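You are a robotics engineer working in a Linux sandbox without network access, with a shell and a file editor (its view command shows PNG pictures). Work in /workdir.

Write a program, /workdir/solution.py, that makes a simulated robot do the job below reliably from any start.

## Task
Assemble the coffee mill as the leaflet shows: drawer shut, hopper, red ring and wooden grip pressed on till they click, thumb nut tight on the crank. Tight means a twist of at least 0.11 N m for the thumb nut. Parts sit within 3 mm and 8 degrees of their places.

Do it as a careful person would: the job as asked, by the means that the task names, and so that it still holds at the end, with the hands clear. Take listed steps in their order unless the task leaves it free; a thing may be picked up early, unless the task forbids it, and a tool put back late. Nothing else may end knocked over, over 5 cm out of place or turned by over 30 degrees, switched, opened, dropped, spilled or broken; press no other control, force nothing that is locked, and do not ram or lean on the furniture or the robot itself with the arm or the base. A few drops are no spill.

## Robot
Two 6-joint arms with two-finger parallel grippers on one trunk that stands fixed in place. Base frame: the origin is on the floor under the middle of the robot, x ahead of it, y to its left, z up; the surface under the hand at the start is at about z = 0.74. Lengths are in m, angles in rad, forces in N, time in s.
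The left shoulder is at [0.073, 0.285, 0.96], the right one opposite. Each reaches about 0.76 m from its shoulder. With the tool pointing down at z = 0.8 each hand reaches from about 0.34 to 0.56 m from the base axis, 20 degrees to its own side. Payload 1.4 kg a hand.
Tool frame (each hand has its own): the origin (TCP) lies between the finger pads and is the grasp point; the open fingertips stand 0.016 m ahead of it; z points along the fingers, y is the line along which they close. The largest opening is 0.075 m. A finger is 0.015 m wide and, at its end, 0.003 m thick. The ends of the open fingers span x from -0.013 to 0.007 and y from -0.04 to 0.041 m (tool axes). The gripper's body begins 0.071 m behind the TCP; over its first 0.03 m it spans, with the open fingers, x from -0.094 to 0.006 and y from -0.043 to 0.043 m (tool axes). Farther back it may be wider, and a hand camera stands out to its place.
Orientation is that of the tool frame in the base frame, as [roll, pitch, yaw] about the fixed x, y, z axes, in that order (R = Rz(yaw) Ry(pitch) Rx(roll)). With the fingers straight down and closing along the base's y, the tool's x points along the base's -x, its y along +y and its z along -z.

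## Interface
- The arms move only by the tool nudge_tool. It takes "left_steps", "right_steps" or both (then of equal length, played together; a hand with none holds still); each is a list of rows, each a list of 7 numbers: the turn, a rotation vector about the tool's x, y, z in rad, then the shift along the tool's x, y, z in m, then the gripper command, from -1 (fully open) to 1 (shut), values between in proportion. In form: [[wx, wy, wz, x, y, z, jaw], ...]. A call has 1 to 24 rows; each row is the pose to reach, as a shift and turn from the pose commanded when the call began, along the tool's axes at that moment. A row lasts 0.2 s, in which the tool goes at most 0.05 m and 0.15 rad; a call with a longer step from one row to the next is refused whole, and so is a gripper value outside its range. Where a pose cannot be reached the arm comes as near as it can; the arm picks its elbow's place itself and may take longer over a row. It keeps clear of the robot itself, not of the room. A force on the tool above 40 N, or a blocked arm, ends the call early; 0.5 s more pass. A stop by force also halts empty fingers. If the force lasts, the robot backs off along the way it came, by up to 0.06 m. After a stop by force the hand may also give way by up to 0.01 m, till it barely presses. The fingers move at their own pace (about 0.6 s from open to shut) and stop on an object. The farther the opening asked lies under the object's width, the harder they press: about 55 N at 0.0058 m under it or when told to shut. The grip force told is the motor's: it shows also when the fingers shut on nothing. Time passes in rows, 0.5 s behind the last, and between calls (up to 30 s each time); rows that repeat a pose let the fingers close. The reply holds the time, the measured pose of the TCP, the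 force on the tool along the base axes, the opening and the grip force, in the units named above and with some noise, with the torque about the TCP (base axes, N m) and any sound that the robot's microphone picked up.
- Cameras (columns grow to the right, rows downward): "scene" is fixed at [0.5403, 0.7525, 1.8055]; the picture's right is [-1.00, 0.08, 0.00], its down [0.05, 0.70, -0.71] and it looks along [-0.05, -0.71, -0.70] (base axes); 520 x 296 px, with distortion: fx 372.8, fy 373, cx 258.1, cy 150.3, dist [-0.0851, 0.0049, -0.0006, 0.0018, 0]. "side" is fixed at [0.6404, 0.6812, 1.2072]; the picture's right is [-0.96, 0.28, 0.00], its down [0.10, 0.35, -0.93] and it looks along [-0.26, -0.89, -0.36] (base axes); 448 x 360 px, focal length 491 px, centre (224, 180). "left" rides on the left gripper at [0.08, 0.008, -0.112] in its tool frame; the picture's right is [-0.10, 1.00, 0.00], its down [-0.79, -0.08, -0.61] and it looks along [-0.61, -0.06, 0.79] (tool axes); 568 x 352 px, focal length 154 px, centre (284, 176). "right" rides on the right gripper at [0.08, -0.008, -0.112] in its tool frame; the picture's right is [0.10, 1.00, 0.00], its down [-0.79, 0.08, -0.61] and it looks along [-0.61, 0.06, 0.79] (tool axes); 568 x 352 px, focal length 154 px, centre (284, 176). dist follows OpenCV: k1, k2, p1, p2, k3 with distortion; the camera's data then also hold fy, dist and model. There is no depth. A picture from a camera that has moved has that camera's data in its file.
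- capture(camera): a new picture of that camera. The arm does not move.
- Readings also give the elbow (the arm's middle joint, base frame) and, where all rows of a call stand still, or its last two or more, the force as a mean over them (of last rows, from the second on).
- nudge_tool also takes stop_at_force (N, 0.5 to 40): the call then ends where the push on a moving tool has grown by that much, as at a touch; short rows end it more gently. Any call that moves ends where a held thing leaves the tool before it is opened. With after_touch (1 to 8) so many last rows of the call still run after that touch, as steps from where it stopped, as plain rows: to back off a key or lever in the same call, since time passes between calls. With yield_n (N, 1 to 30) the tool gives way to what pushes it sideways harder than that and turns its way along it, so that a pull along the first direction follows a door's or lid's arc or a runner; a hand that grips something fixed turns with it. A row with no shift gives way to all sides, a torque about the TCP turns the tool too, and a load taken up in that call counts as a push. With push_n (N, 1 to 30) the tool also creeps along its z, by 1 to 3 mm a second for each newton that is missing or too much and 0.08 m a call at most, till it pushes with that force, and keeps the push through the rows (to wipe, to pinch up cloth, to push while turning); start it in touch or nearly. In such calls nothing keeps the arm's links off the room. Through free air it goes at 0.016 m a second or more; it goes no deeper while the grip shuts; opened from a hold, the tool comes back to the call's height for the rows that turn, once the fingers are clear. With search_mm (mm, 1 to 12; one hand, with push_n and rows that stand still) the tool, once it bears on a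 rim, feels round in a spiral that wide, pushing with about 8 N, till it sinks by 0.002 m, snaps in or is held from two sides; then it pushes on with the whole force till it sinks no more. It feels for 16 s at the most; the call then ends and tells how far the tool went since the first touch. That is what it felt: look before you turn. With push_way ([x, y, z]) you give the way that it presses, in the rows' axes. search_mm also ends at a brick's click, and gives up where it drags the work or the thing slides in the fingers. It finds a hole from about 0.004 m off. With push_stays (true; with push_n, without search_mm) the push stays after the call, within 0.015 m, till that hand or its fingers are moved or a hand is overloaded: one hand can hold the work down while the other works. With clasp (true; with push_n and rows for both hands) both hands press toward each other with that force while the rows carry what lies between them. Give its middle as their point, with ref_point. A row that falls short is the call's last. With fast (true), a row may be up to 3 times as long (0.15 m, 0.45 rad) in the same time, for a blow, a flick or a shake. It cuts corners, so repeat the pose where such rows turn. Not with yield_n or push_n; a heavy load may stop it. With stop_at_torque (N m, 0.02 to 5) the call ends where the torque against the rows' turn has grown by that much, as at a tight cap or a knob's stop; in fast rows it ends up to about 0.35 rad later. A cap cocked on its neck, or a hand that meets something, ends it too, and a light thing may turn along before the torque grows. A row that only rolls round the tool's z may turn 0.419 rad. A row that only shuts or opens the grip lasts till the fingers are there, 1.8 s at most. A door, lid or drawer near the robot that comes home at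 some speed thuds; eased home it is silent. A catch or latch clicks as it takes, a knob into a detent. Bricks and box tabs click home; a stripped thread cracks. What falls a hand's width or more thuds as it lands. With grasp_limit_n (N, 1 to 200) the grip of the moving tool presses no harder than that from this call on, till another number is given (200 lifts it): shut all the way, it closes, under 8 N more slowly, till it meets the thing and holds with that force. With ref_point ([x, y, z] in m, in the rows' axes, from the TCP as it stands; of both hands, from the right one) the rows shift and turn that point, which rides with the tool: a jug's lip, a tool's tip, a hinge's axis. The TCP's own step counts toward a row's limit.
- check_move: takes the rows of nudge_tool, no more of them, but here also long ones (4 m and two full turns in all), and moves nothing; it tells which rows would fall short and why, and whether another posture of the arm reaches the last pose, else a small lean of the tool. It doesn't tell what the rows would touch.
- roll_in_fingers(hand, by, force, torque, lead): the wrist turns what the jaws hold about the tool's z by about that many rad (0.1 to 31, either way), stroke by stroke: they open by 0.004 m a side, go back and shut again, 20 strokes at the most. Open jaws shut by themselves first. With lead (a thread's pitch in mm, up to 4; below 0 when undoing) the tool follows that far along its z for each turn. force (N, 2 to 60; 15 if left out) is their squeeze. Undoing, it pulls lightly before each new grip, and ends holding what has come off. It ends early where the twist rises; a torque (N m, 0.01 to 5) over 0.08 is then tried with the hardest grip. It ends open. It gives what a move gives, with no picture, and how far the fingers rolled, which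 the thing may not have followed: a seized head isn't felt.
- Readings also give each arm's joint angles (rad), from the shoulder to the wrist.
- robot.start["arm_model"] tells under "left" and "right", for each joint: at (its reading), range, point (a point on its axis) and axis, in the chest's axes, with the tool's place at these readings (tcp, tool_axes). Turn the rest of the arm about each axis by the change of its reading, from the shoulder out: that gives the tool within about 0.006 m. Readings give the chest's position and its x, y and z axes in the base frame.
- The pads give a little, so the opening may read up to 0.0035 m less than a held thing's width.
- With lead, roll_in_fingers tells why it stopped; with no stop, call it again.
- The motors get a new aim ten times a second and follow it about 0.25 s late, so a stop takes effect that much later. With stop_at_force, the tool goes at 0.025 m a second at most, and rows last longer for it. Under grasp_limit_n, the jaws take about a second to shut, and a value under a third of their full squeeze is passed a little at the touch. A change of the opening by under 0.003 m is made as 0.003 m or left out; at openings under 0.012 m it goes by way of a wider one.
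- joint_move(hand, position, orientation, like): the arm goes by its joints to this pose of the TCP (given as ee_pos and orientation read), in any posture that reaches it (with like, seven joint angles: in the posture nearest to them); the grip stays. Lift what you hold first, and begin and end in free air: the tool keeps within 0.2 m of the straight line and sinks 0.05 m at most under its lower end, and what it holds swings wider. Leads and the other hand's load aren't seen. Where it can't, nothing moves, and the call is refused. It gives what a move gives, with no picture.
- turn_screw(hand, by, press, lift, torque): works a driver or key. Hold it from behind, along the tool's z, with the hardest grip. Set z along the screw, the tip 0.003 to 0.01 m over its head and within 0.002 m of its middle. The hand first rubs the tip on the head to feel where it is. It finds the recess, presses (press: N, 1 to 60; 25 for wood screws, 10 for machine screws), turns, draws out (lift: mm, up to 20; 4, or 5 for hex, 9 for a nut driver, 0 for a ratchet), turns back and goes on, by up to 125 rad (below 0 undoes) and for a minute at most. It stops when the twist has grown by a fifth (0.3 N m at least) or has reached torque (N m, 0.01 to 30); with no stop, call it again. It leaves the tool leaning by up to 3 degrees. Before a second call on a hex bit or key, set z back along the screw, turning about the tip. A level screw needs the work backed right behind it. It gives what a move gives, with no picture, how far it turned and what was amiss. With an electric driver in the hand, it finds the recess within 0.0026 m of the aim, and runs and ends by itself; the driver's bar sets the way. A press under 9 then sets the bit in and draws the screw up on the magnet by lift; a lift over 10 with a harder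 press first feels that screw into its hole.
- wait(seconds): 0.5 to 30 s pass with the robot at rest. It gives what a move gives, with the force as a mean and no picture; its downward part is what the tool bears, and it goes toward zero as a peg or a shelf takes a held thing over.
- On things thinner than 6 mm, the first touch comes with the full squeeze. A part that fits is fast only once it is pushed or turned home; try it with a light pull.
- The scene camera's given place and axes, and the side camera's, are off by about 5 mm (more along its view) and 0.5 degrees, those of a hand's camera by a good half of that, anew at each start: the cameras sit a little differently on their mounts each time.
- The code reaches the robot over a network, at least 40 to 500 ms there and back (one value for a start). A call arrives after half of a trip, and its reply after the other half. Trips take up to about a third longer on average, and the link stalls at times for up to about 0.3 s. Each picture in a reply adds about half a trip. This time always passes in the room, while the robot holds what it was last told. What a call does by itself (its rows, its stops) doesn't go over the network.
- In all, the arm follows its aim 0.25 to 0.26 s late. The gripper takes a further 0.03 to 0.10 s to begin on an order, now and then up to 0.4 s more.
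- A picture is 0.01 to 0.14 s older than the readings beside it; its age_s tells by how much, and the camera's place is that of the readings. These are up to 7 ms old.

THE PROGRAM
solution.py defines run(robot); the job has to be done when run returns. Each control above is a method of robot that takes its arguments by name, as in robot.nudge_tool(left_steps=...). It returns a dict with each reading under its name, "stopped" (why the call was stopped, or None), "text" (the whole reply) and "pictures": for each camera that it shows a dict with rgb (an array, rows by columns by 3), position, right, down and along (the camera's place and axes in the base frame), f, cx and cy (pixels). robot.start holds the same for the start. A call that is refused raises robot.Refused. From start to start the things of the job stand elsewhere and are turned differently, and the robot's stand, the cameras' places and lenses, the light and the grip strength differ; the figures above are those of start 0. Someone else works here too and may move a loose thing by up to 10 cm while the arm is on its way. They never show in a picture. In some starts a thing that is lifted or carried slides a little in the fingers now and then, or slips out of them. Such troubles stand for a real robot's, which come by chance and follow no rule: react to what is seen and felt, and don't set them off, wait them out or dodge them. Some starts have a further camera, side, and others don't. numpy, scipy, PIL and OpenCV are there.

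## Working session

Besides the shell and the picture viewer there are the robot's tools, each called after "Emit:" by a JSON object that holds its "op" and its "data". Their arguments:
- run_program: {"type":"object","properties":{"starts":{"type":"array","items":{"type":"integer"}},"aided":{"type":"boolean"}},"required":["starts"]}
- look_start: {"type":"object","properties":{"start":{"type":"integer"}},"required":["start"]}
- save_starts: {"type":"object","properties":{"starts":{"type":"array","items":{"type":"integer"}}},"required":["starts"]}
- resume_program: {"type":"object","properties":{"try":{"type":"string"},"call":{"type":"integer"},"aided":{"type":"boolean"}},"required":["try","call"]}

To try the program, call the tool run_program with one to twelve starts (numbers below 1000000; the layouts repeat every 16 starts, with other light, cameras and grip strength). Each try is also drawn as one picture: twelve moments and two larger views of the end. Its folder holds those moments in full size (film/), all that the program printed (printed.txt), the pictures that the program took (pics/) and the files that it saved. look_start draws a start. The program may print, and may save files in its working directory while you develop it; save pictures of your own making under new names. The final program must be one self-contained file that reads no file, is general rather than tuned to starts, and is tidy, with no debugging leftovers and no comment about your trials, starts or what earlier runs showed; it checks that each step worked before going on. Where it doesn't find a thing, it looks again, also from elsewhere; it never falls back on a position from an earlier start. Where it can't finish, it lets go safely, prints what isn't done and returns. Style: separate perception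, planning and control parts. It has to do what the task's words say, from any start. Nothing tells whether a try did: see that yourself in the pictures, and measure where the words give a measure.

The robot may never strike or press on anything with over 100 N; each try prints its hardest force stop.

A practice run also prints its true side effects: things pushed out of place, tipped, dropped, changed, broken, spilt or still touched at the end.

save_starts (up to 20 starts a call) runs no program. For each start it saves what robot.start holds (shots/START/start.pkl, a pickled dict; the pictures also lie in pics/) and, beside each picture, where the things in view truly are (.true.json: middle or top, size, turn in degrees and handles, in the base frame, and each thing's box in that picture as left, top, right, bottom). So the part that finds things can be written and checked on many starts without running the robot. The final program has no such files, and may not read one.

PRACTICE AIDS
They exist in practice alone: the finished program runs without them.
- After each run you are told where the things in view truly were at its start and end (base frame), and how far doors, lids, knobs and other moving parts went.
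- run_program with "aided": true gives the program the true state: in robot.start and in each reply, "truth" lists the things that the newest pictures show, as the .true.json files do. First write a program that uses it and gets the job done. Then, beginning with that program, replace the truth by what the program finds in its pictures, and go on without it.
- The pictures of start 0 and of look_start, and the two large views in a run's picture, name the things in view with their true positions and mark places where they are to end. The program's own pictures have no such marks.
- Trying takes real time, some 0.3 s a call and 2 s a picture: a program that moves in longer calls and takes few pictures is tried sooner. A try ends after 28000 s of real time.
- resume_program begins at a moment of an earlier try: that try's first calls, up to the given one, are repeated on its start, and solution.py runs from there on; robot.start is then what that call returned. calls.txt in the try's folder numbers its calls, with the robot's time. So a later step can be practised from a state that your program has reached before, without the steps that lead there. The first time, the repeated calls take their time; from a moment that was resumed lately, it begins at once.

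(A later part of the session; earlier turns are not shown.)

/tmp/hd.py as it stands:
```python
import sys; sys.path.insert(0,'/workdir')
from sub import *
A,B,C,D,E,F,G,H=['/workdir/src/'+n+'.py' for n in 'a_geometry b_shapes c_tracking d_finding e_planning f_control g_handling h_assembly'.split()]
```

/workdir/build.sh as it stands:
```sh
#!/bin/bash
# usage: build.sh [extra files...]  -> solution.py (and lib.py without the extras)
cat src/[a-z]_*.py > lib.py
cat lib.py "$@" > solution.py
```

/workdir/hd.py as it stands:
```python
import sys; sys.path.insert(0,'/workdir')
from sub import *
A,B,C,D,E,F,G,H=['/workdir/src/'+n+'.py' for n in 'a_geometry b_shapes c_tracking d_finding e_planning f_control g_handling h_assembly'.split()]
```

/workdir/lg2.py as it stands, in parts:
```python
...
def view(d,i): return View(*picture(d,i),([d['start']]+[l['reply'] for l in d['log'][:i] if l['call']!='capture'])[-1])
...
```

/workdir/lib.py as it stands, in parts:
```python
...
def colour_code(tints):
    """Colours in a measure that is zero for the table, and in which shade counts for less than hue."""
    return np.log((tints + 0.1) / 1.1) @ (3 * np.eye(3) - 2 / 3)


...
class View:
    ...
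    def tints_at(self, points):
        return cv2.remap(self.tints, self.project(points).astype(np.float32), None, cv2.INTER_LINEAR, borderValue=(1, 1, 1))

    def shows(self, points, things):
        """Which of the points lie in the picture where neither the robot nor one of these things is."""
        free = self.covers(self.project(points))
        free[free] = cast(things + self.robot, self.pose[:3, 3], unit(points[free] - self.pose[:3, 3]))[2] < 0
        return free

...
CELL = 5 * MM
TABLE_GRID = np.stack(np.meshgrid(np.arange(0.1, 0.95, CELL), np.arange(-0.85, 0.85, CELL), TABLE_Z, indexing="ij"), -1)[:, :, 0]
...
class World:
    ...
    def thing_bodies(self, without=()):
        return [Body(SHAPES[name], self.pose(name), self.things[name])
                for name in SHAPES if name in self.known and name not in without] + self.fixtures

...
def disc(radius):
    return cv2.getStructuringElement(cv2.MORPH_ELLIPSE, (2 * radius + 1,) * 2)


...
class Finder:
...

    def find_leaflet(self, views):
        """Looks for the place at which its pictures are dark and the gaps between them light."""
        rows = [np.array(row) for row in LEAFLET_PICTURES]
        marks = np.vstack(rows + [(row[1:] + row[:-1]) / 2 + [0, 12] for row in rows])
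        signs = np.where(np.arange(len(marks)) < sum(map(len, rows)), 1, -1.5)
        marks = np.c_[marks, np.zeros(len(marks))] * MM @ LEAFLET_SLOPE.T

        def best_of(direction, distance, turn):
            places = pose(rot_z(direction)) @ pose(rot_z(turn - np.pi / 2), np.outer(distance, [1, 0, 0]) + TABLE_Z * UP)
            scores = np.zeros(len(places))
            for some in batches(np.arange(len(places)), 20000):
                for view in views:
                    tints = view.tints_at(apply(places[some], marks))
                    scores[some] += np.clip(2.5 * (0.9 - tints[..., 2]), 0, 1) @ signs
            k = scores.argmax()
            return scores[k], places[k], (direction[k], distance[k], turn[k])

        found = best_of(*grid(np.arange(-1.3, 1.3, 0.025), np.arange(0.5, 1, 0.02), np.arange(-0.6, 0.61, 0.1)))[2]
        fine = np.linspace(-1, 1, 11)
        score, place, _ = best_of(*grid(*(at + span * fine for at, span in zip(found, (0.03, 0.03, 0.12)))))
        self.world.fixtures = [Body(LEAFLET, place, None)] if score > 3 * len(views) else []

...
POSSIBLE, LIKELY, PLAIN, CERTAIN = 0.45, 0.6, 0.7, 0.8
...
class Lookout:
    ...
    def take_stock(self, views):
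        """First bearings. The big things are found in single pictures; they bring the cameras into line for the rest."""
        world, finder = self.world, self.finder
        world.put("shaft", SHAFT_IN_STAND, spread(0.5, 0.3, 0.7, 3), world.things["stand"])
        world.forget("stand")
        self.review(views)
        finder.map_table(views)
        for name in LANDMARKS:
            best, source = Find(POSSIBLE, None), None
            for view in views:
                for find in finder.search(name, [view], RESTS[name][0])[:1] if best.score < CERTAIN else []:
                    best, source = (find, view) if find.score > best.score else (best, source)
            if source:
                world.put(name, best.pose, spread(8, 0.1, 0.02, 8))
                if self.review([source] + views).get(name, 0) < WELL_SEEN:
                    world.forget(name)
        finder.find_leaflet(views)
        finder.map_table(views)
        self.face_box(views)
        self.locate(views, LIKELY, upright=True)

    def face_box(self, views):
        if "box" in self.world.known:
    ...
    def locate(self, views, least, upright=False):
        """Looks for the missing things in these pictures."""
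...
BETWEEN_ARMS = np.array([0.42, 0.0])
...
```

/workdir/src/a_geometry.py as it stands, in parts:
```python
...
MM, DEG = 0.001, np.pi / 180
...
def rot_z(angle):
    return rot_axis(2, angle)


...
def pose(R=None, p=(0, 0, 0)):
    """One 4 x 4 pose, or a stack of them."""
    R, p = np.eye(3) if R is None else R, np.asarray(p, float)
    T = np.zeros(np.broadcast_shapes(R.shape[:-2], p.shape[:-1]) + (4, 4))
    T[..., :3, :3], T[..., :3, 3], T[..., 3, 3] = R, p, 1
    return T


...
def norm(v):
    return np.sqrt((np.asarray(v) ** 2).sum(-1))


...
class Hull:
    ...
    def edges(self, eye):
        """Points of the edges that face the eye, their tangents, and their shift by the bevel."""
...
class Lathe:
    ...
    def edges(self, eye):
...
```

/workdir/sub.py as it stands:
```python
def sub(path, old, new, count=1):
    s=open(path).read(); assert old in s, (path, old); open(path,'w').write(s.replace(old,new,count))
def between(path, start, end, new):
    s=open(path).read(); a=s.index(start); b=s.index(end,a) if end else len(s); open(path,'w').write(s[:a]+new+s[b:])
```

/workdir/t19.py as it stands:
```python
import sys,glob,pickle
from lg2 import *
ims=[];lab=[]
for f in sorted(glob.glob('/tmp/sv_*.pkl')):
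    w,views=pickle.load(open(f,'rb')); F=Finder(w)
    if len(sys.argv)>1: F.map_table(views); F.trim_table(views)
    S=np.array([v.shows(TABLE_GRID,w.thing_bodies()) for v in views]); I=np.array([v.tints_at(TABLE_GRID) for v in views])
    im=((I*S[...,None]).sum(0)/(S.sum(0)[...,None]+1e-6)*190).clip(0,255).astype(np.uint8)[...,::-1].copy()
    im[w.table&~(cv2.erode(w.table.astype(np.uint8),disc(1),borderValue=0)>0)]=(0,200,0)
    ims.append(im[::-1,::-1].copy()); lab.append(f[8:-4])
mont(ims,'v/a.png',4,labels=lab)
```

View /workdir/v/a.png

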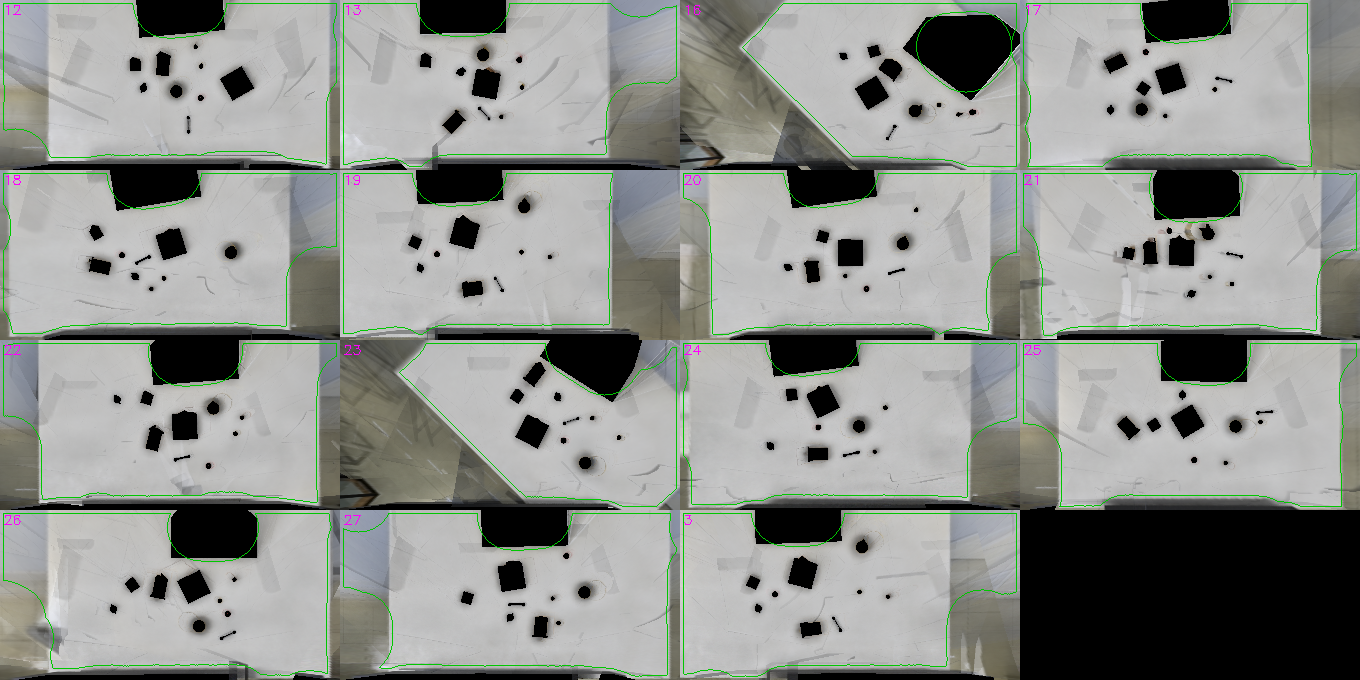

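```bash
cd /workdir && grep -n "TABLE_GRID\|^CELL\|def is_bare\|def colour_code\|\.table\b" src/*.py | grep -v d_finding; grep -n "def is_bare" -B8 -A8 src/c_tracking.py; cat src/e_planning.py
```

```text
src/c_tracking.py:16:def colour_code(tints):
src/c_tracking.py:21:def is_bare(tints):
src/c_tracking.py:181:CELL = 5 * MM
src/c_tracking.py:182:TABLE_GRID = np.stack(np.meshgrid(np.arange(0.1, 0.95, CELL), np.arange(-0.85, 0.85, CELL), TABLE_Z, indexing="ij"), -1)[:, :, 0]
src/c_tracking.py:279:        self.table = np.ones(TABLE_GRID.shape[:2], bool)
src/c_tracking.py:367:        cells = np.clip((points - TABLE_GRID[0, 0])[..., :2] // CELL, 0, np.array(self.table.shape) - 1).astype(int)
src/c_tracking.py:368:        return self.table[cells[..., 0], cells[..., 1]].all(-1)
13-STRESS_HUE = 2 * np.eye(3) - 1 / 3
14-
15-
16-def colour_code(tints):
17-    """Colours in a measure that is zero for the table, and in which shade counts for less than hue."""
18-    return np.log((tints + 0.1) / 1.1) @ (3 * np.eye(3) - 2 / 3)
19-
20-
21:def is_bare(tints):
22-    code = colour_code(tints)
23-    return (code.mean(-1) > -0.36) & (code.std(-1) < 0.17)
24-
25-
26-def stated_pose(picture):
27-    axes = np.c_[picture["right"], picture["down"], picture["along"]]
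28-    return pose(Rotation.from_matrix(axes).as_matrix(), picture["position"])
29-

# ======================================================================================
# Planning: grasps
# ======================================================================================

# Where a part may be held (mm, degrees). The fingertips go up to `bite` beyond the point and stay above
# `floor`. The part can be fitted to the mill if the tool's tilt is under `fitting_tilt`, else only carried.
# With `rim`, the hand is rolled a quarter turn and pinches the near side of a rim of that radius.
# Fingers that close ASKEW on flat sides turn the part into line with them. SIDEWAYS and OVERTURNED tilts are for toppled parts.
TILTS, SIDEWAYS, OVERTURNED = np.r_[-66:42:6, 42:54:2, 54:67:3], np.r_[-140:-66:6, 72:147:6], np.r_[132:235:6]
Grip = namedtuple("Grip", "point floor headings width opening cost fitting_tilt bite tilts rim", defaults=(0, 14, TILTS, 0))
ALL_ROUND = np.arange(0, 360, 15)
ALONG_X, ALONG_Y, ASKEW = (0, 180), (90, 270), (15, 30, 150, 165, 195, 210, 330, 345)
ABOUT_X, NEAR_X, NEAR_Y = (ALL_ROUND[np.abs(wrap(ALL_ROUND - way, 180)) < span] for way, span in ((0, 20), (0, 65), (90, 65)))
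GRIPS = {
    "box": [Grip((0, 0, 91), 86, NEAR_X, 54.8, 75, 0)],
    "drawer": [*(Grip((x, -35.2, 33), 22, ALONG_X, 11.6, 30, 0, 40) for x in (-17, 17)),
               *(Grip((x, y, 34), 18, ALONG_Y, 4, 26, cost) for x in (-30, 30) for y, cost in ((5, 0.3), (48, 0.8))),
               *(Grip((x, 57.5, 34), 18, ALONG_X, 4, 26, 0.7) for x in (-15, 15)),
               *(Grip((x, -36.9, 43), 41.2, ways, 8.2, 34, 2) for x in (-31, 31) for ways in (ALONG_X, ASKEW))],
    "burr": [Grip((0, 0, 16.5), 12, NEAR_X, 37.6, 58, 0, 55), Grip((0, 0, 17.5), 12, ALL_ROUND, 37.6, 58, 1, 0, 4),
             Grip((0, 0, 12), 0, NEAR_X, 37.6, 58, 2, 0, 4, SIDEWAYS), Grip((0, 0, 5), -99, ALONG_Y, 51.2, 66, 2, 0, 4, SIDEWAYS),
             Grip((0, 0, 8), -99, NEAR_X, 37.6, 58, 2, 0, 4, OVERTURNED)],
    "shaft": [Grip((0, 0, 84), 60, ALL_ROUND, 8, 32, 0, 65),
              *(Grip((0, 0, z), -99, ALONG_X, 8, 24, 0.5, 70, 4.5, np.r_[TILTS, SIDEWAYS]) for z in (58, 72)),
              Grip((0, 0, 62), -99, (-10, 10, 170, 190), 8, 20, 1.5, 0, 4, np.r_[TILTS, SIDEWAYS])],
    "hopper": [Grip((0, 0, 55), 42, ALONG_X, 17.4, 38, 0, 35), Grip((0, 0, 55), 42, ASKEW, 17.4, 38, 0.5),
               Grip((-21, 0, 55), 46, (0,), 9.4, 28, 1), Grip((21, 0, 55), 46, (180,), 9.4, 28, 1),
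               Grip((0, 0, 48.5), 30, NEAR_Y, 4, 26, 2, 0, 11, np.arange(30, 53, 3), 42.3)],
    "ring": [Grip((0, 0, 7), 2, ALL_ROUND, 29, 50, 0, 35, 10), Grip((0, 0, 10), 2, ALL_ROUND, 29, 50, 1, 0, 4),
             Grip((0, 0, 7), -99, ABOUT_X, 29, 44, 1.5, 0, 4, SIDEWAYS)],
    "crank": [Grip((0, 0, 6), 2, ALONG_X, 18.6, 40, 0.3, 40), Grip((20, 0, 7), 2, ALONG_X, 11.4, 34, 0, 40),
              Grip((35, 0, 7), 2, ASKEW, 11.4, 38, 0.6), Grip((35, 0, 6.1), -99, NEAR_Y, 4.9, 18, 2, 0, 3, [90], 1),
              Grip((42, 0, 6), -99, ALONG_X, 11.4, 34, 2, 0, 4, OVERTURNED)],
    "nut": [Grip((0, 0, 7), 2.5, ALL_ROUND, 23.4, 44, 0, 1, 9), Grip((0, 0, 9), 2.5, ALL_ROUND, 23.4, 44, 1, 0, 4),
            Grip((0, 0, 7), -99, ABOUT_X, 23.4, 38, 1.5, 0, 4, SIDEWAYS),
            Grip((0, 0, 6), -99, ALL_ROUND, 23.4, 38, 1.5, 0, 4, OVERTURNED)],
    "grip": [Grip((0, 0, 26), 14, ALL_ROUND, 29.8, 50, 0, 35, 11), Grip((0, 0, 26), 14, ALL_ROUND, 29.8, 50, 1, 0, 5),
             Grip((0, 0, 26), -99, ABOUT_X, 29.8, 44, 1.5, 0, 5, SIDEWAYS)],
}
Grasp = namedtuple("Grasp", "approach tool width opening cost fits")

# The outermost corners of one half of the shut hand, and the part of the opening by which each moves out.
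HAND_CORNERS = np.array([*((x * MM, y * MM, z * MM, 0.5) for z, *xs, _, y in FINGER_SECTIONS[::4] for x in xs),
                         (-0.1, 0.05, -0.062, 0), (0.006, 0.05, -0.062, 0), (0.113, 0.025, -0.11, 0)])


def grasps_of(name):
    """Tool poses in the part's frame, before and after the fingers close, at which the open hand clears the part."""
    found = []
    for grip in GRIPS[name]:
        heading, tilt, roll = np.multiply(grid(grip.headings, grip.tilts, [-90, 90] if grip.rim else [0]), DEG)
        depth = grip.point[2] - grip.floor - 5.5 * np.abs(np.sin(tilt))
        overlap = np.clip(depth / np.maximum(np.cos(tilt), 0.1), 4, grip.bite)
        lift = np.maximum(overlap * np.cos(tilt) - depth, 0)
        R = tool_axes(0 * tilt, tilt) @ rot_z(roll)
        hand = pose(R, (np.outer(lift, UP) - (16 - overlap)[:, None] * R[..., 2] - [grip.rim, 0, 0]) * MM)
        approach, tool = (pose(rot_z(turn), np.array(grip.point) * MM) @ hand
                          for turn in (heading, heading - wrap(heading, np.pi) * (grip.headings is ASKEW)))
        cost = grip.cost + 20 * (tilt - tilt.min()) ** 2 * (grip.rim > 0)
        found.append([approach, tool, *np.outer([grip.width * MM, grip.opening * MM], np.ones(len(R))), cost,
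                      np.abs(tilt) < grip.fitting_tilt * DEG])
    grasps = Grasp(*map(np.concatenate, zip(*found)))
    clear = gaps(hand_shapes(grasps.approach, grasps.opening), [(SHAPES[name], np.eye(4))], 3 * MM) > 1.4 * MM
    return Grasp(*(a[clear] for a in grasps))


# ======================================================================================
# Planning: transfers, paths and viewpoints
# ======================================================================================

class Setback(Exception):
    """A step didn't go as planned."""


class NoWay(Setback):
    """No plan was found."""


Transfer = namedtuple("Transfer", "cost hand grasp goal")
LEAST_ROOM, TRAVEL_GAP, HOLD_GAP = 0.09, 30 * MM, 5 * MM
LIFT, RAKE_WAY, DEAD_END = 40 * MM, 70 * MM, 10.0
REST = np.array([-0.1, 0.0, 1.7, 1.15, np.pi / 2, 0.0])
BACK_OFF = shift([0, 0, -40 * MM])
BETWEEN_ARMS = np.array([0.42, 0.0])
DRAWER_MOUTH = shift(np.array([0, -135, 11]) * MM)
BOX_ROOM, DRAWER_ROOM = Shape(block(78, 78, (-9, 99), TABLE)), Shape(block(54, (-205, 0), (-9, 99), TABLE))


def rooms_against(name):
    """The spaces round the box that this thing has to stay out of."""
    return [BOX_ROOM] if name == "drawer" else [BOX_ROOM, DRAWER_ROOM]


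def raised(T, height):
    return shift(np.multiply.outer(height, UP)) @ T


def within_limits(q, room=LEAST_ROOM):
    return np.clip(q, JOINT_LOW + room, JOINT_HIGH - room)


def joint_line(hand, start, end, step):
    """Joint vectors after `start` up to `end`, between which no part of the hand goes much over `step`."""
    T = forward(hand, np.linspace(start, end, 9))
    way = norm(np.diff(apply(T, np.array([[0, 0, 0], [0.1, 0, -0.13], [-0.1, 0, -0.1]])), axis=0)).max() * 8
    return np.linspace(start, end, int(way / step) + 2)[1:]


class Planner:
    """Chooses how to move, from what the world is believed to be."""

    def __init__(self, world):
        self.world = world
        self.random = np.random.default_rng(0)
        self.grasps = {name: grasps_of(name) for name in GRIPS}
        self.ways_barred = Counter()

    def clearance(self, hand, q, opening, without=(), load=None, other_arm=True, keep_clear=()):
        """For a stack of joint readings: how near the arm and its load come to anything."""
        world = self.world
        moving = world.arm_shapes(hand, q, opening)[:-1]
        if load:
            moving.append((SHAPES[load], moving[2][1] @ inv(world.tool(hand)) @ world.pose(load)))
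        fixed = world.thing_bodies([*without, *(world.group(load) if load else [])]) + [(TRUNK, np.eye(4)), *keep_clear]
        gap = gaps(moving, fixed + (world.arm_bodies(OTHER[hand]) if other_arm else []), TRAVEL_GAP)
        heights = [(T[:, 2, :3] @ shape.corners.T).min(1) + T[:, 2, 3] - TABLE_Z for shape, T in moving]
        return np.min([gap, *heights[2 if without else 0:]], axis=0)

    def reach_costs(self, name, hand, tools, rise, steepness=1.0):
        """For tool poses by place and grasp: how awkward it is for the arm to hold the part there and `rise` above."""
        grasps = self.grasps[name]
        q, above = (self.world.joints_for(hand, T) for T in (tools, raised(tools, rise)))
        room = np.minimum(joint_room(q), joint_room(above))
        tilt = np.arctan2(-tools[..., 2, 0], -tools[..., 2, 2])
        cost = 2 * steepness * (tilt - 0.2) ** 2 + 0.15 * q[..., 5] ** 2 + 4 * np.maximum(0.25 - room, 0) + grasps.cost
        along_x, along_y, along_z, height = np.moveaxis(tools[..., 2, :], -1, 0)
        slopes = np.stack([along_x, -np.abs(along_y), along_z, -np.abs(along_y) * grasps.opening], -1)
        over_table = height + (slopes @ HAND_CORNERS.T).min(-1) > TABLE_Z + 0.7 * MM
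        return np.where((room > LEAST_ROOM) & over_table, cost, np.inf)

    def crowding_costs(self, name, hand, tools, rise, costs, touching=()):
        """Adds to these costs for how near the hand comes to other things."""
        costs, ignored = costs.copy(), [*self.world.group(name), *touching]
        place, grasp = np.nonzero(np.isfinite(costs))
        if len(place):
            tools, opening = tools[place, grasp], self.grasps[name].opening[grasp]
            _, first, same = np.unique(tools.reshape(-1, 16).round(4) + 0.0, True, True, axis=0)
            gap = np.min([self.clearance(hand, self.world.joints_for(hand, raised(tools[first], height)), opening[first],
                                         ignored, other_arm=False) for height in (0, rise)], axis=0)
            costs[place, grasp] += np.where(gap > HOLD_GAP, 2 * (1 - gap / TRAVEL_GAP) ** 3, np.inf)[same.ravel()]
        return costs

    def holding(self, name, places):
        return places[:, None] @ self.grasps[name].tool

    def fitting_costs(self, name, places, rise, touching=(), hands=HANDS):
        tools, costs = self.holding(name, places), {}
        for hand in HANDS:
            reach = np.where(self.grasps[name].fits & (hand in hands), self.reach_costs(name, hand, tools, rise, 3), np.inf)
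            costs[hand] = self.crowding_costs(name, hand, tools, rise, reach, touching)
        return costs

    def pick_costs(self, name):
        """By hand and grasp. For a part that is held already, only the present grasp counts."""
        world, grasps, holder = self.world, self.grasps[name], self.world.holder(name)
        if holder:
            miss = np.abs((world.pose(name) @ grasps.tool - world.tool(holder)) * [1, 1, 1, 50]).sum((1, 2)) + 0.3 * grasps.cost
            return {hand: np.where((miss == miss.min()) & (hand == holder), 0, np.inf)[None] for hand in HANDS}
        tools = (world.pose(name) @ grasps.approach)[None]
        return {hand: self.crowding_costs(name, hand, tools, LIFT, self.reach_costs(name, hand, tools, LIFT, 0.3))
                + self.ways_barred[name, hand] for hand in HANDS}

    def discourage(self, name, grasp):
        """Makes a grasp that has failed, and its neighbours, dearer."""
        grasps = self.grasps[name]
        grasps.cost[np.abs((grasps.approach - grasp.approach) * [1, 1, 1, 30]).max((1, 2)) < 0.15] += 1

    def best_of(self, name, goals, costs):
        """The cheapest transfer from tables of costs by hand, goal and grasp."""
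        hand = min(costs, key=lambda h: costs[h].min())
        goal, grasp = np.unravel_index(costs[hand].argmin(), costs[hand].shape)
        return Transfer(costs[hand].min(), hand, Grasp(*(a[grasp] for a in self.grasps[name])), goals[goal])

    def transfer(self, name, goals, goal_costs):
        """The best way to take the part straight to one of the goals."""
        pick = self.pick_costs(name)
        return self.best_of(name, goals, {hand: pick[hand] + goal_costs[hand] for hand in HANDS})

    def free_spots(self, name, rest, keep_clear):
        """Places on the table with room for the part in this resting pose, and their costs."""
        world, shape = self.world, SHAPES[name]
        x, y, yaw = grid(np.arange(0.24, 0.56, 0.03), np.arange(-0.54, 0.55, 0.03), ALL_ROUND[::2] * DEG)
        spots = pose(rot_z(yaw), np.c_[x, y, np.full(len(x), TABLE_Z)])[self.random.permutation(len(x))[:1200]]
        rolls = lean_of(rest) > 0.1
        spots = spots[world.on_table(apply(spots @ rest, shape.corners * (2.5 if rolls else 1)))]
        gap = gaps([(shape, spots @ rest)], [*world.thing_bodies([name]), *keep_clear], 60 * MM)
        spots, gap = spots[gap > 30 * MM][:160], gap[gap > 30 * MM][:160]
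        if not len(spots):
            raise NoWay("no free spot for the " + name)
        return spots, 20 * (60 * MM - gap) + 1.5 * norm(spots[:, :3, 3] - world.pose(name)[:3, 3])

    def by_way_of(self, name, drops, rests, extra, onward):
        """The best transfer to one of the `drops`; its cost includes taking the part on from where it then rests."""
        pick, some = self.pick_costs(name), np.arange(len(drops))
        for closely in (False, True):
            leave, take = {}, {}
            for hand, (costs, places) in itertools.product(HANDS, ((leave, drops), (take, rests))):
                tools = self.holding(name, places[some])
                costs[hand] = self.reach_costs(name, hand, tools, LIFT, 0.5) + (pick if costs is leave else onward)[hand]
                if closely:
                    costs[hand] = self.crowding_costs(name, hand, tools, LIFT, costs[hand])
            later = np.min([take[hand].min(1) for hand in HANDS], axis=0)
            later = np.minimum(later, DEAD_END + 10 * norm(rests[some, :2, 3] - BETWEEN_ARMS)) + extra[some]
            totals = {hand: leave[hand] + later[:, None] for hand in HANDS}
            if not closely:
                some = np.min([cost.min(1) for cost in totals.values()], axis=0).argsort()[:12]
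        return self.best_of(name, drops[some], totals)

    def stopover(self, name, goal_costs=None, keep_clear=()):
        """The best way to a free spot of the table. A toppled part is set on its edge, from where it tips back."""
        place, plans = self.world.pose(name), []
        rest, spin = RESTS[name][1] if name == "shaft" else nearest_rest(name, lean_of(place)), spin_of(place)
        tipped = nearest_rest(name, rest.tipping).lean
        onward = {hand: goal_costs[hand].min(0) if goal_costs and not tipped else 0 for hand in HANDS}
        if name != "shaft":
            spots, extra = self.free_spots(name, resting(name), keep_clear)
            spins = self.random.choice(ALL_ROUND, len(spots)) * DEG if rest.lean == np.pi else spin
            drops = spots @ resting(name, rest.tipping, spins)
            plans.append(self.by_way_of(name, drops, spots @ resting(name, tipped, spins), extra, onward))
            onward = {hand: 5 + self.reach_costs(name, hand, self.holding(name, drops[:60]), LIFT, 0.5).min(0)
                      for hand in HANDS if rest.lean}
        if onward:
            lying = resting(name, rest.lean, spin)
            spots, extra = self.free_spots(name, lying, keep_clear)
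            plans.append(self.by_way_of(name, spots @ lying, spots @ lying, extra + len(plans), onward))
        return min(plans, key=lambda plan: plan.cost)

    def rake(self, name):
        """The hand, and two tool poses, for drawing a thing away with shut fingers from where it can't be gripped."""
        world, shape, place, plans = self.world, SHAPES[name], self.world.pose(name), []
        middle, top = apply(place, shape.middle)[:2], apply(place, shape.corners)[:, 2].max() - TABLE_Z
        for hand in HANDS:
            heading, tilt, roll, beyond, height = grid(
                bearing(hand, middle) + ALL_ROUND[::2] * DEG, np.arange(0, 67, 11) * DEG, np.array([-90, 0, 90]) * DEG,
                np.arange(0, shape.radius + 0.025, 4 * MM), np.array([0.25, 0.5, 0.75, 1]) * top + 3 * MM)
            away, R = rot_z(heading)[..., 0], tool_axes(heading, tilt) @ rot_z(roll)
            start = pose(R, [*middle, TABLE_Z] + beyond[:, None] * away + np.outer(height, UP) - 16 * MM * R[..., 2])

            def touches(tools):
                return gaps(hand_shapes(tools, 0.0), [(shape, place)], MM) < MM

            some = np.flatnonzero(joint_room(world.joints_for(hand, start)) > LEAST_ROOM)
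            some = some[world.on_table(np.r_[middle, 0] - 2 * RAKE_WAY * away[some, None])]
            some = some[~(touches(start[some]) | touches(raised(start[some], LIFT / 2)))]
            some = some[touches(shift(-6 * MM * away[some] - 2 * MM * UP) @ start[some])]
            drawn = shift(-RAKE_WAY * away[some])
            hindered = gaps([(shape, shift(-part * RAKE_WAY * away[some]) @ place) for part in (0.3, 0.6, 1)],
                            world.thing_bodies([name]), 20 * MM).clip(0)
            cost = (height[some] / top + 0.3 * tilt[some] ** 2 - 100 * hindered
                    + 10 * np.abs(norm((drawn @ place)[:, :2, 3] - ARM_BASE[hand][:2]) - 0.38))
            best = cost.argsort()[:200]
            start, end = start[some[best]], drawn[best] @ start[some[best]]
            if len(best):
                cost = cost[best] + self.ease(hand, [raised(start, LIFT), start, end, raised(end, LIFT)], 0.0, [name])
                plans.append((cost.min(), hand, start[cost.argmin()], end[cost.argmin()]))
        if not any(np.isfinite(plan[0]) for plan in plans):
            raise NoWay("the %s is out of reach" % name)
        return min(plans, key=lambda plan: plan[0])[1:]

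    def site(self):
        """Where to stand the box so that both hands reach it from above, and what lies in the way there."""
        world = self.world
        x, y, yaw = grid([0.3, 0.32, 0.34, 0.36], np.arange(-3, 4) * 0.025, ALL_ROUND * DEG)
        sites = pose(rot_z(yaw), np.c_[x, y, np.full(len(x), TABLE_Z)])
        sites = sites[world.on_table(apply(sites, SHAPES["box"].corners)) & ((sites @ DRAWER_MOUTH)[:, 0, 3] > 0.26)]
        reach = np.sort([norm(sites[:, :2, 3] - ARM_BASE[hand][:2]) for hand in HANDS], axis=0)
        in_way = {name: gaps([(room, sites) for room in rooms_against(name)], [(SHAPES[name], world.pose(name))], MM) <= 0
                  for name in SHAPES if name in world.known - {"box"}}
        extra = (60 * np.maximum(reach[0] - 0.38, 0) + 15 * np.maximum(reach[1] - 0.385, 0)
                 + sum(np.where(blocks, 1 if name in GRIPS else np.inf, 0) for name, blocks in in_way.items()))
        pick, tools = self.pick_costs("box"), self.holding("box", sites)
        costs = {hand: pick[hand] + self.reach_costs("box", hand, tools, LIFT, 0) + extra[:, None] for hand in HANDS}
        best = np.min(list(costs.values()), axis=(0, 2)).argsort()[:30]
        drawer = np.min(list(self.fitting_costs("drawer", sites[best] @ DRAWER_MOUTH, LIFT, GRIPS).values()), axis=(0, 2))
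        plan = self.best_of("box", sites[best], {hand: costs[hand][best] + drawer[:, None] for hand in HANDS})
        index = np.abs(sites - plan.goal).sum((1, 2)).argmin()
        return plan, [name for name in in_way if in_way[name][index]]

    def path(self, hand, goal, load=None):
        """Joint waypoints to the goal that keep well clear of everything."""
        start, opening = self.world.links[hand].q, self.world.opening[hand]
        ends = np.array([start, goal])
        tips = forward(hand, ends)
        end_gaps = self.clearance(hand, ends, opening, load=load)
        nodes = [start, goal]
        for q, T in zip(ends, tips):
            inward = -rot_z(bearing(hand, T[:3, 3]))[:, 0]
            nodes += [within_limits(inverse(hand, shift(up * UP + back * inward) @ T), 0.12)
                      for up, back in ((.03, 0), (.06, 0), (.1, 0), (.15, 0), (.22, 0), (.03, .07), (.1, .1), (.22, .1))]
            nodes += [np.r_[q[0], REST[1:]], np.r_[q[0], REST[1:] - [0.1, 0.2, 0, 0, 0]]]
        nodes = np.array(nodes)
        places = forward(hand, nodes)[:, :3, 3]
        lengths = norm(places[:, None] - places) + 0.1 * norm(nodes[:, None] - nodes) + 0.01

        def is_free(i, j, margin):
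            q = joint_line(hand, nodes[i], nodes[j], 15 * MM)
            ways = norm(forward(hand, q)[:, None, :3, 3] - tips[:, :3, 3])
            needed = np.minimum((end_gaps - 0.3 * np.abs(end_gaps) - MM + 0.25 * ways).min(1), margin)
            return (self.clearance(hand, q, opening, load=load) >= needed).all()

        for margin in (0.95 * TRAVEL_GAP, 0.5 * TRAVEL_GAP):
            edges, checked = lengths.copy(), {}
            while True:
                came_from = dijkstra(edges, indices=1, return_predecessors=True)[1]
                if came_from[0] < 0:
                    break
                route = [0]
                while route[-1] != 1:
                    route.append(came_from[route[-1]])
                for i, j in zip(route, route[1:]):
                    if (i, j) not in checked:
                        checked[i, j] = is_free(i, j, margin)
                    if not checked[i, j]:
                        edges[i, j] = edges[j, i] = 0
                        break
                else:
                    return nodes[route[1:]]
        raise NoWay("no free path for the %s arm" % hand)

    def viewpoint(self, hand, target, names, slope, across=None, keep_clear=()):
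        """Joints from which the hand's camera sees `target` from about `slope` above, crosswise to `across`."""
        world = self.world
        toward = bearing(hand, target)
        azimuth, rise, distance, aside, tilt = grid(toward + np.arange(-80, 81, 20) * DEG, slope + np.arange(-1, 3) * 0.2,
                                                    [.15, .18, .22, .27, .34, .45], np.arange(-40, 41, 20) * DEG,
                                                    np.arange(10, 75, 12) * DEG)
        sight = tool_axes(azimuth, np.pi / 2 - rise)[..., 2]
        R, eye = tool_axes(azimuth + aside, tilt), target - distance[:, None] * sight
        tools = pose(R, eye - R @ world.mounts[hand][:3, 3])
        q = world.joints_for(hand, tools)
        x, y, z = (sight[:, None] @ R @ world.mounts[hand][:3, :3])[:, 0].T
        cost = distance * (6 + 4 * z) + 1.5 * np.abs(rise - slope) + 0.1 * norm(q - REST)
        if across is not None:
            cost += 1.5 * np.cos(azimuth - across) ** 2
        usable = np.flatnonzero((joint_room(q) > 0.15) & (np.abs(x) < 1.1 * z) & (y > -0.7 * z) & (y < 0.5 * z))
        usable = usable[cost[usable].argsort()]
        marks = target + 14 * MM * np.r_[np.eye(3), -np.eye(3)[:2]]
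        others = world.thing_bodies(names) + world.arm_bodies(OTHER[hand])[2:]
        for batch in batches(usable, 60):
            for k in batch[self.clearance(hand, q[batch], FULL_OPENING, keep_clear=keep_clear) >= TRAVEL_GAP]:
                depth = cast(others + hand_shapes(tools[k], FULL_OPENING)[:3], eye[k], unit(marks - eye[k]))[0]
                if (depth > norm(marks - eye[k])).all():
                    return q[k]
        raise NoWay("no viewpoint for the %s camera" % hand)

    def ease(self, hand, tools, opening, touching, other_arm=False):
        """For stacks of tool poses that the hand goes through in turn: the cost of their tightness."""
        q = self.world.joints_for(hand, np.array(tools))
        room, gap = joint_room(q).min(0), np.zeros(q.shape[1])
        if (room > LEAST_ROOM).any():
            gap[room > LEAST_ROOM] = np.min([self.clearance(hand, row[room > LEAST_ROOM], opening, touching, other_arm=other_arm)
                                             for row in q], axis=0)
        return np.where(gap > HOLD_GAP, 10 * np.maximum(0.16 - room, 0) + 100 * np.maximum(12 * MM - gap, 0), np.inf)

    def backstop(self, hand, hub):
        """The tool pose at which the flat, shut fingers lie across the path of the crank's end, or None."""
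        direction, tilt = grid(-SIDE[hand] * np.arange(0, 121, 15) * DEG, np.arange(62, 79, 4) * DEG)
        R = tool_axes(direction + np.pi - SIDE[hand] * 20 * DEG, tilt) @ rot_z(SIDE[hand] * np.pi / 2)
        tools = pose(R, hub + CRANK_LENGTH * MM * rot_z(direction)[..., 0]) @ shift([0, 0, 4 * MM])
        cost = self.ease(hand, [tools, raised(tools, LIFT)], 4 * MM, ["nut"]) - 0.1 * tilt
        return tools[cost.argmin()] if np.isfinite(cost.min()) else None

    def pinch(self, hand, middle):
        """The tool pose at which the flat fingers close on the wooden grip from above and on the crank from below."""
        inward = np.arctan2(*(self.world.pose("crank")[:3, 3] - middle)[1::-1])
        aside, tilt, roll = np.multiply(grid(np.arange(-75, 76, 15), np.arange(62, 81, 3), [-90, 90]), DEG)
        tools = pose(tool_axes(inward + aside, tilt) @ rot_z(roll), middle) @ shift([4 * MM, 0, -MM])
        cost = self.ease(hand, [tools, tools @ BACK_OFF], FULL_OPENING, ["grip", "crank"])
        if np.isinf(cost.min()):
            raise NoWay("the crank's end is out of reach")
        return tools[(cost + 10 * (tilt - 76 * DEG) ** 2 + 0.3 * aside ** 2).argmin()]

    def reaches_over(self, hand, point):
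        return joint_room(self.world.joints_for(hand, pose(tool_axes(bearing(hand, point), 0.0), point))) > LEAST_ROOM

    def poke(self, box, point):
        """The hand, and its axes, that best pushes along the box's y at this point with the flat of its fingers."""
        heading, tilt = grid(yaw_of(box) + np.array([0, np.pi]), np.arange(-24, 37, 6) * DEG)
        R = tool_axes(heading, tilt)
        tools = [pose(R, point + box[:3, :3] @ way) for way in ((0, -HOLD_GAP, 0), (0, -0.065, 0), (0, -0.065, 0.05))]
        costs = {hand: self.ease(hand, tools, 0.0, ["drawer"]) + tilt ** 2
                 + 0.2 * norm(self.world.joints_for(hand, tools[2]) - self.world.links[hand].q) for hand in HANDS}
        hand = min(HANDS, key=lambda h: costs[h].min())
        if np.isinf(costs[hand].min()):
            raise NoWay("the drawer's knob is out of reach")
        return hand, R[costs[hand].argmin()]
```

```bash
cd /workdir && python3 - <<'E'
from hd import *
sub(D,'''    def find_leaflet(self, views):''','''    def trim_table(self, views):
        """A wall may have the table's colour: cuts the map along every long, straight edge that lies beyond all things."""
        world = self.world
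        shown = np.array([view.shows(TABLE_GRID, world.thing_bodies()) for view in views])
        strange = sum(norm(colour_code(view.tints_at(TABLE_GRID))).clip(0, 0.5) * part for view, part in zip(views, shown))
        slopes = np.stack(np.gradient(cv2.GaussianBlur(strange / shown.sum(0).clip(1), (0, 0), 1)), -1)
        cells = cv2.erode(shown.any(0).astype(np.uint8), disc(4)) > 0
        places = np.array([BETWEEN_ARMS, *(world.pose(name)[:2, 3] for name in world.known)])
        for way in rot_z(np.arange(360) * DEG)[:, :2, 0]:
            beyond = np.round((TABLE_GRID[..., :2] @ way - (places @ way).max()) / CELL).astype(int)
            lengths = np.bincount(beyond[cells].clip(0), (slopes[cells] @ way / 0.015 - 1).clip(0, 1) * CELL, 6)
            if lengths[5:].max() > 0.3:
                world.table &= beyond < lengths[5:].argmax() + 2

    def find_leaflet(self, views):''')
sub(D,'''        self.locate(views, LIKELY, upright=True)
''','''        self.locate(views, LIKELY, upright=True)
        finder.trim_table(views)
''')
sub(E,'BETWEEN_ARMS = np.array([0.42, 0.0])\n','')
sub(C,'CELL = 5 * MM\n','CELL, BETWEEN_ARMS = 5 * MM, np.array([0.42, 0.0])\n')
E
./build.sh exp/dbg.py; time python3 t19.py 1
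```

```text
real	0m24.353s
user	0m33.416s
sys	0m1.361s
```

View /workdir/v/a.png

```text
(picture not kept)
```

```bash
cd /workdir && python3 - <<'E'
from hd import *
between(D,'''        for way in rot_z(np.arange(360) * DEG)[:, :2, 0]:''','''    def find_leaflet(self, views):''','''        edges = []
        for way in rot_z(np.arange(360) * DEG)[:, :2, 0]:
            start = (places @ way).max() + 5 * CELL
            beyond = np.round((TABLE_GRID[cells, :2] @ way - start) / CELL).astype(int)
            lengths = np.bincount(beyond.clip(0), (slopes[cells] @ way / 0.015 - 1).clip(0, 1) * (beyond > 0) * CELL)
            sharp = lengths - (np.roll(lengths, 4) + np.roll(lengths, -4)) / 2
            edges.append((sharp.max(), way, start + sharp.argmax() * CELL))
        for length, way, distance in edges:
            if length >= max(0.4, *(other for other, other_way, _ in edges if way @ other_way > 0.8)):
                world.table &= TABLE_GRID[..., :2] @ way < distance - 15 * MM

''')
E
sed -n '/def trim_table/,/def find_leaflet/p' src/d_finding.py; ./build.sh exp/dbg.py; time python3 t19.py 1
```

```text
    def trim_table(self, views):
        """A wall may have the table's colour: cuts the map along every long, straight edge that lies beyond all things."""
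        world = self.world
        shown = np.array([view.shows(TABLE_GRID, world.thing_bodies()) for view in views])
        strange = sum(norm(colour_code(view.tints_at(TABLE_GRID))).clip(0, 0.5) * part for view, part in zip(views, shown))
        slopes = np.stack(np.gradient(cv2.GaussianBlur(strange / shown.sum(0).clip(1), (0, 0), 1)), -1)
        cells = cv2.erode(shown.any(0).astype(np.uint8), disc(4)) > 0
        places = np.array([BETWEEN_ARMS, *(world.pose(name)[:2, 3] for name in world.known)])
        edges = []
        for way in rot_z(np.arange(360) * DEG)[:, :2, 0]:
            start = (places @ way).max() + 5 * CELL
            beyond = np.round((TABLE_GRID[cells, :2] @ way - start) / CELL).astype(int)
            lengths = np.bincount(beyond.clip(0), (slopes[cells] @ way / 0.015 - 1).clip(0, 1) * (beyond > 0) * CELL)
            sharp = lengths - (np.roll(lengths, 4) + np.roll(lengths, -4)) / 2
            edges.append((sharp.max(), way, start + sharp.argmax() * CELL))
        for length, way, distance in edges:
            if length >= max(0.4, *(other for other, other_way, _ in edges if way @ other_way > 0.8)):
                world.table &= TABLE_GRID[..., :2] @ way < distance - 15 * MM

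    def find_leaflet(self, views):
real	0m32.271s
user	0m40.921s
sys	0m1.539s
```

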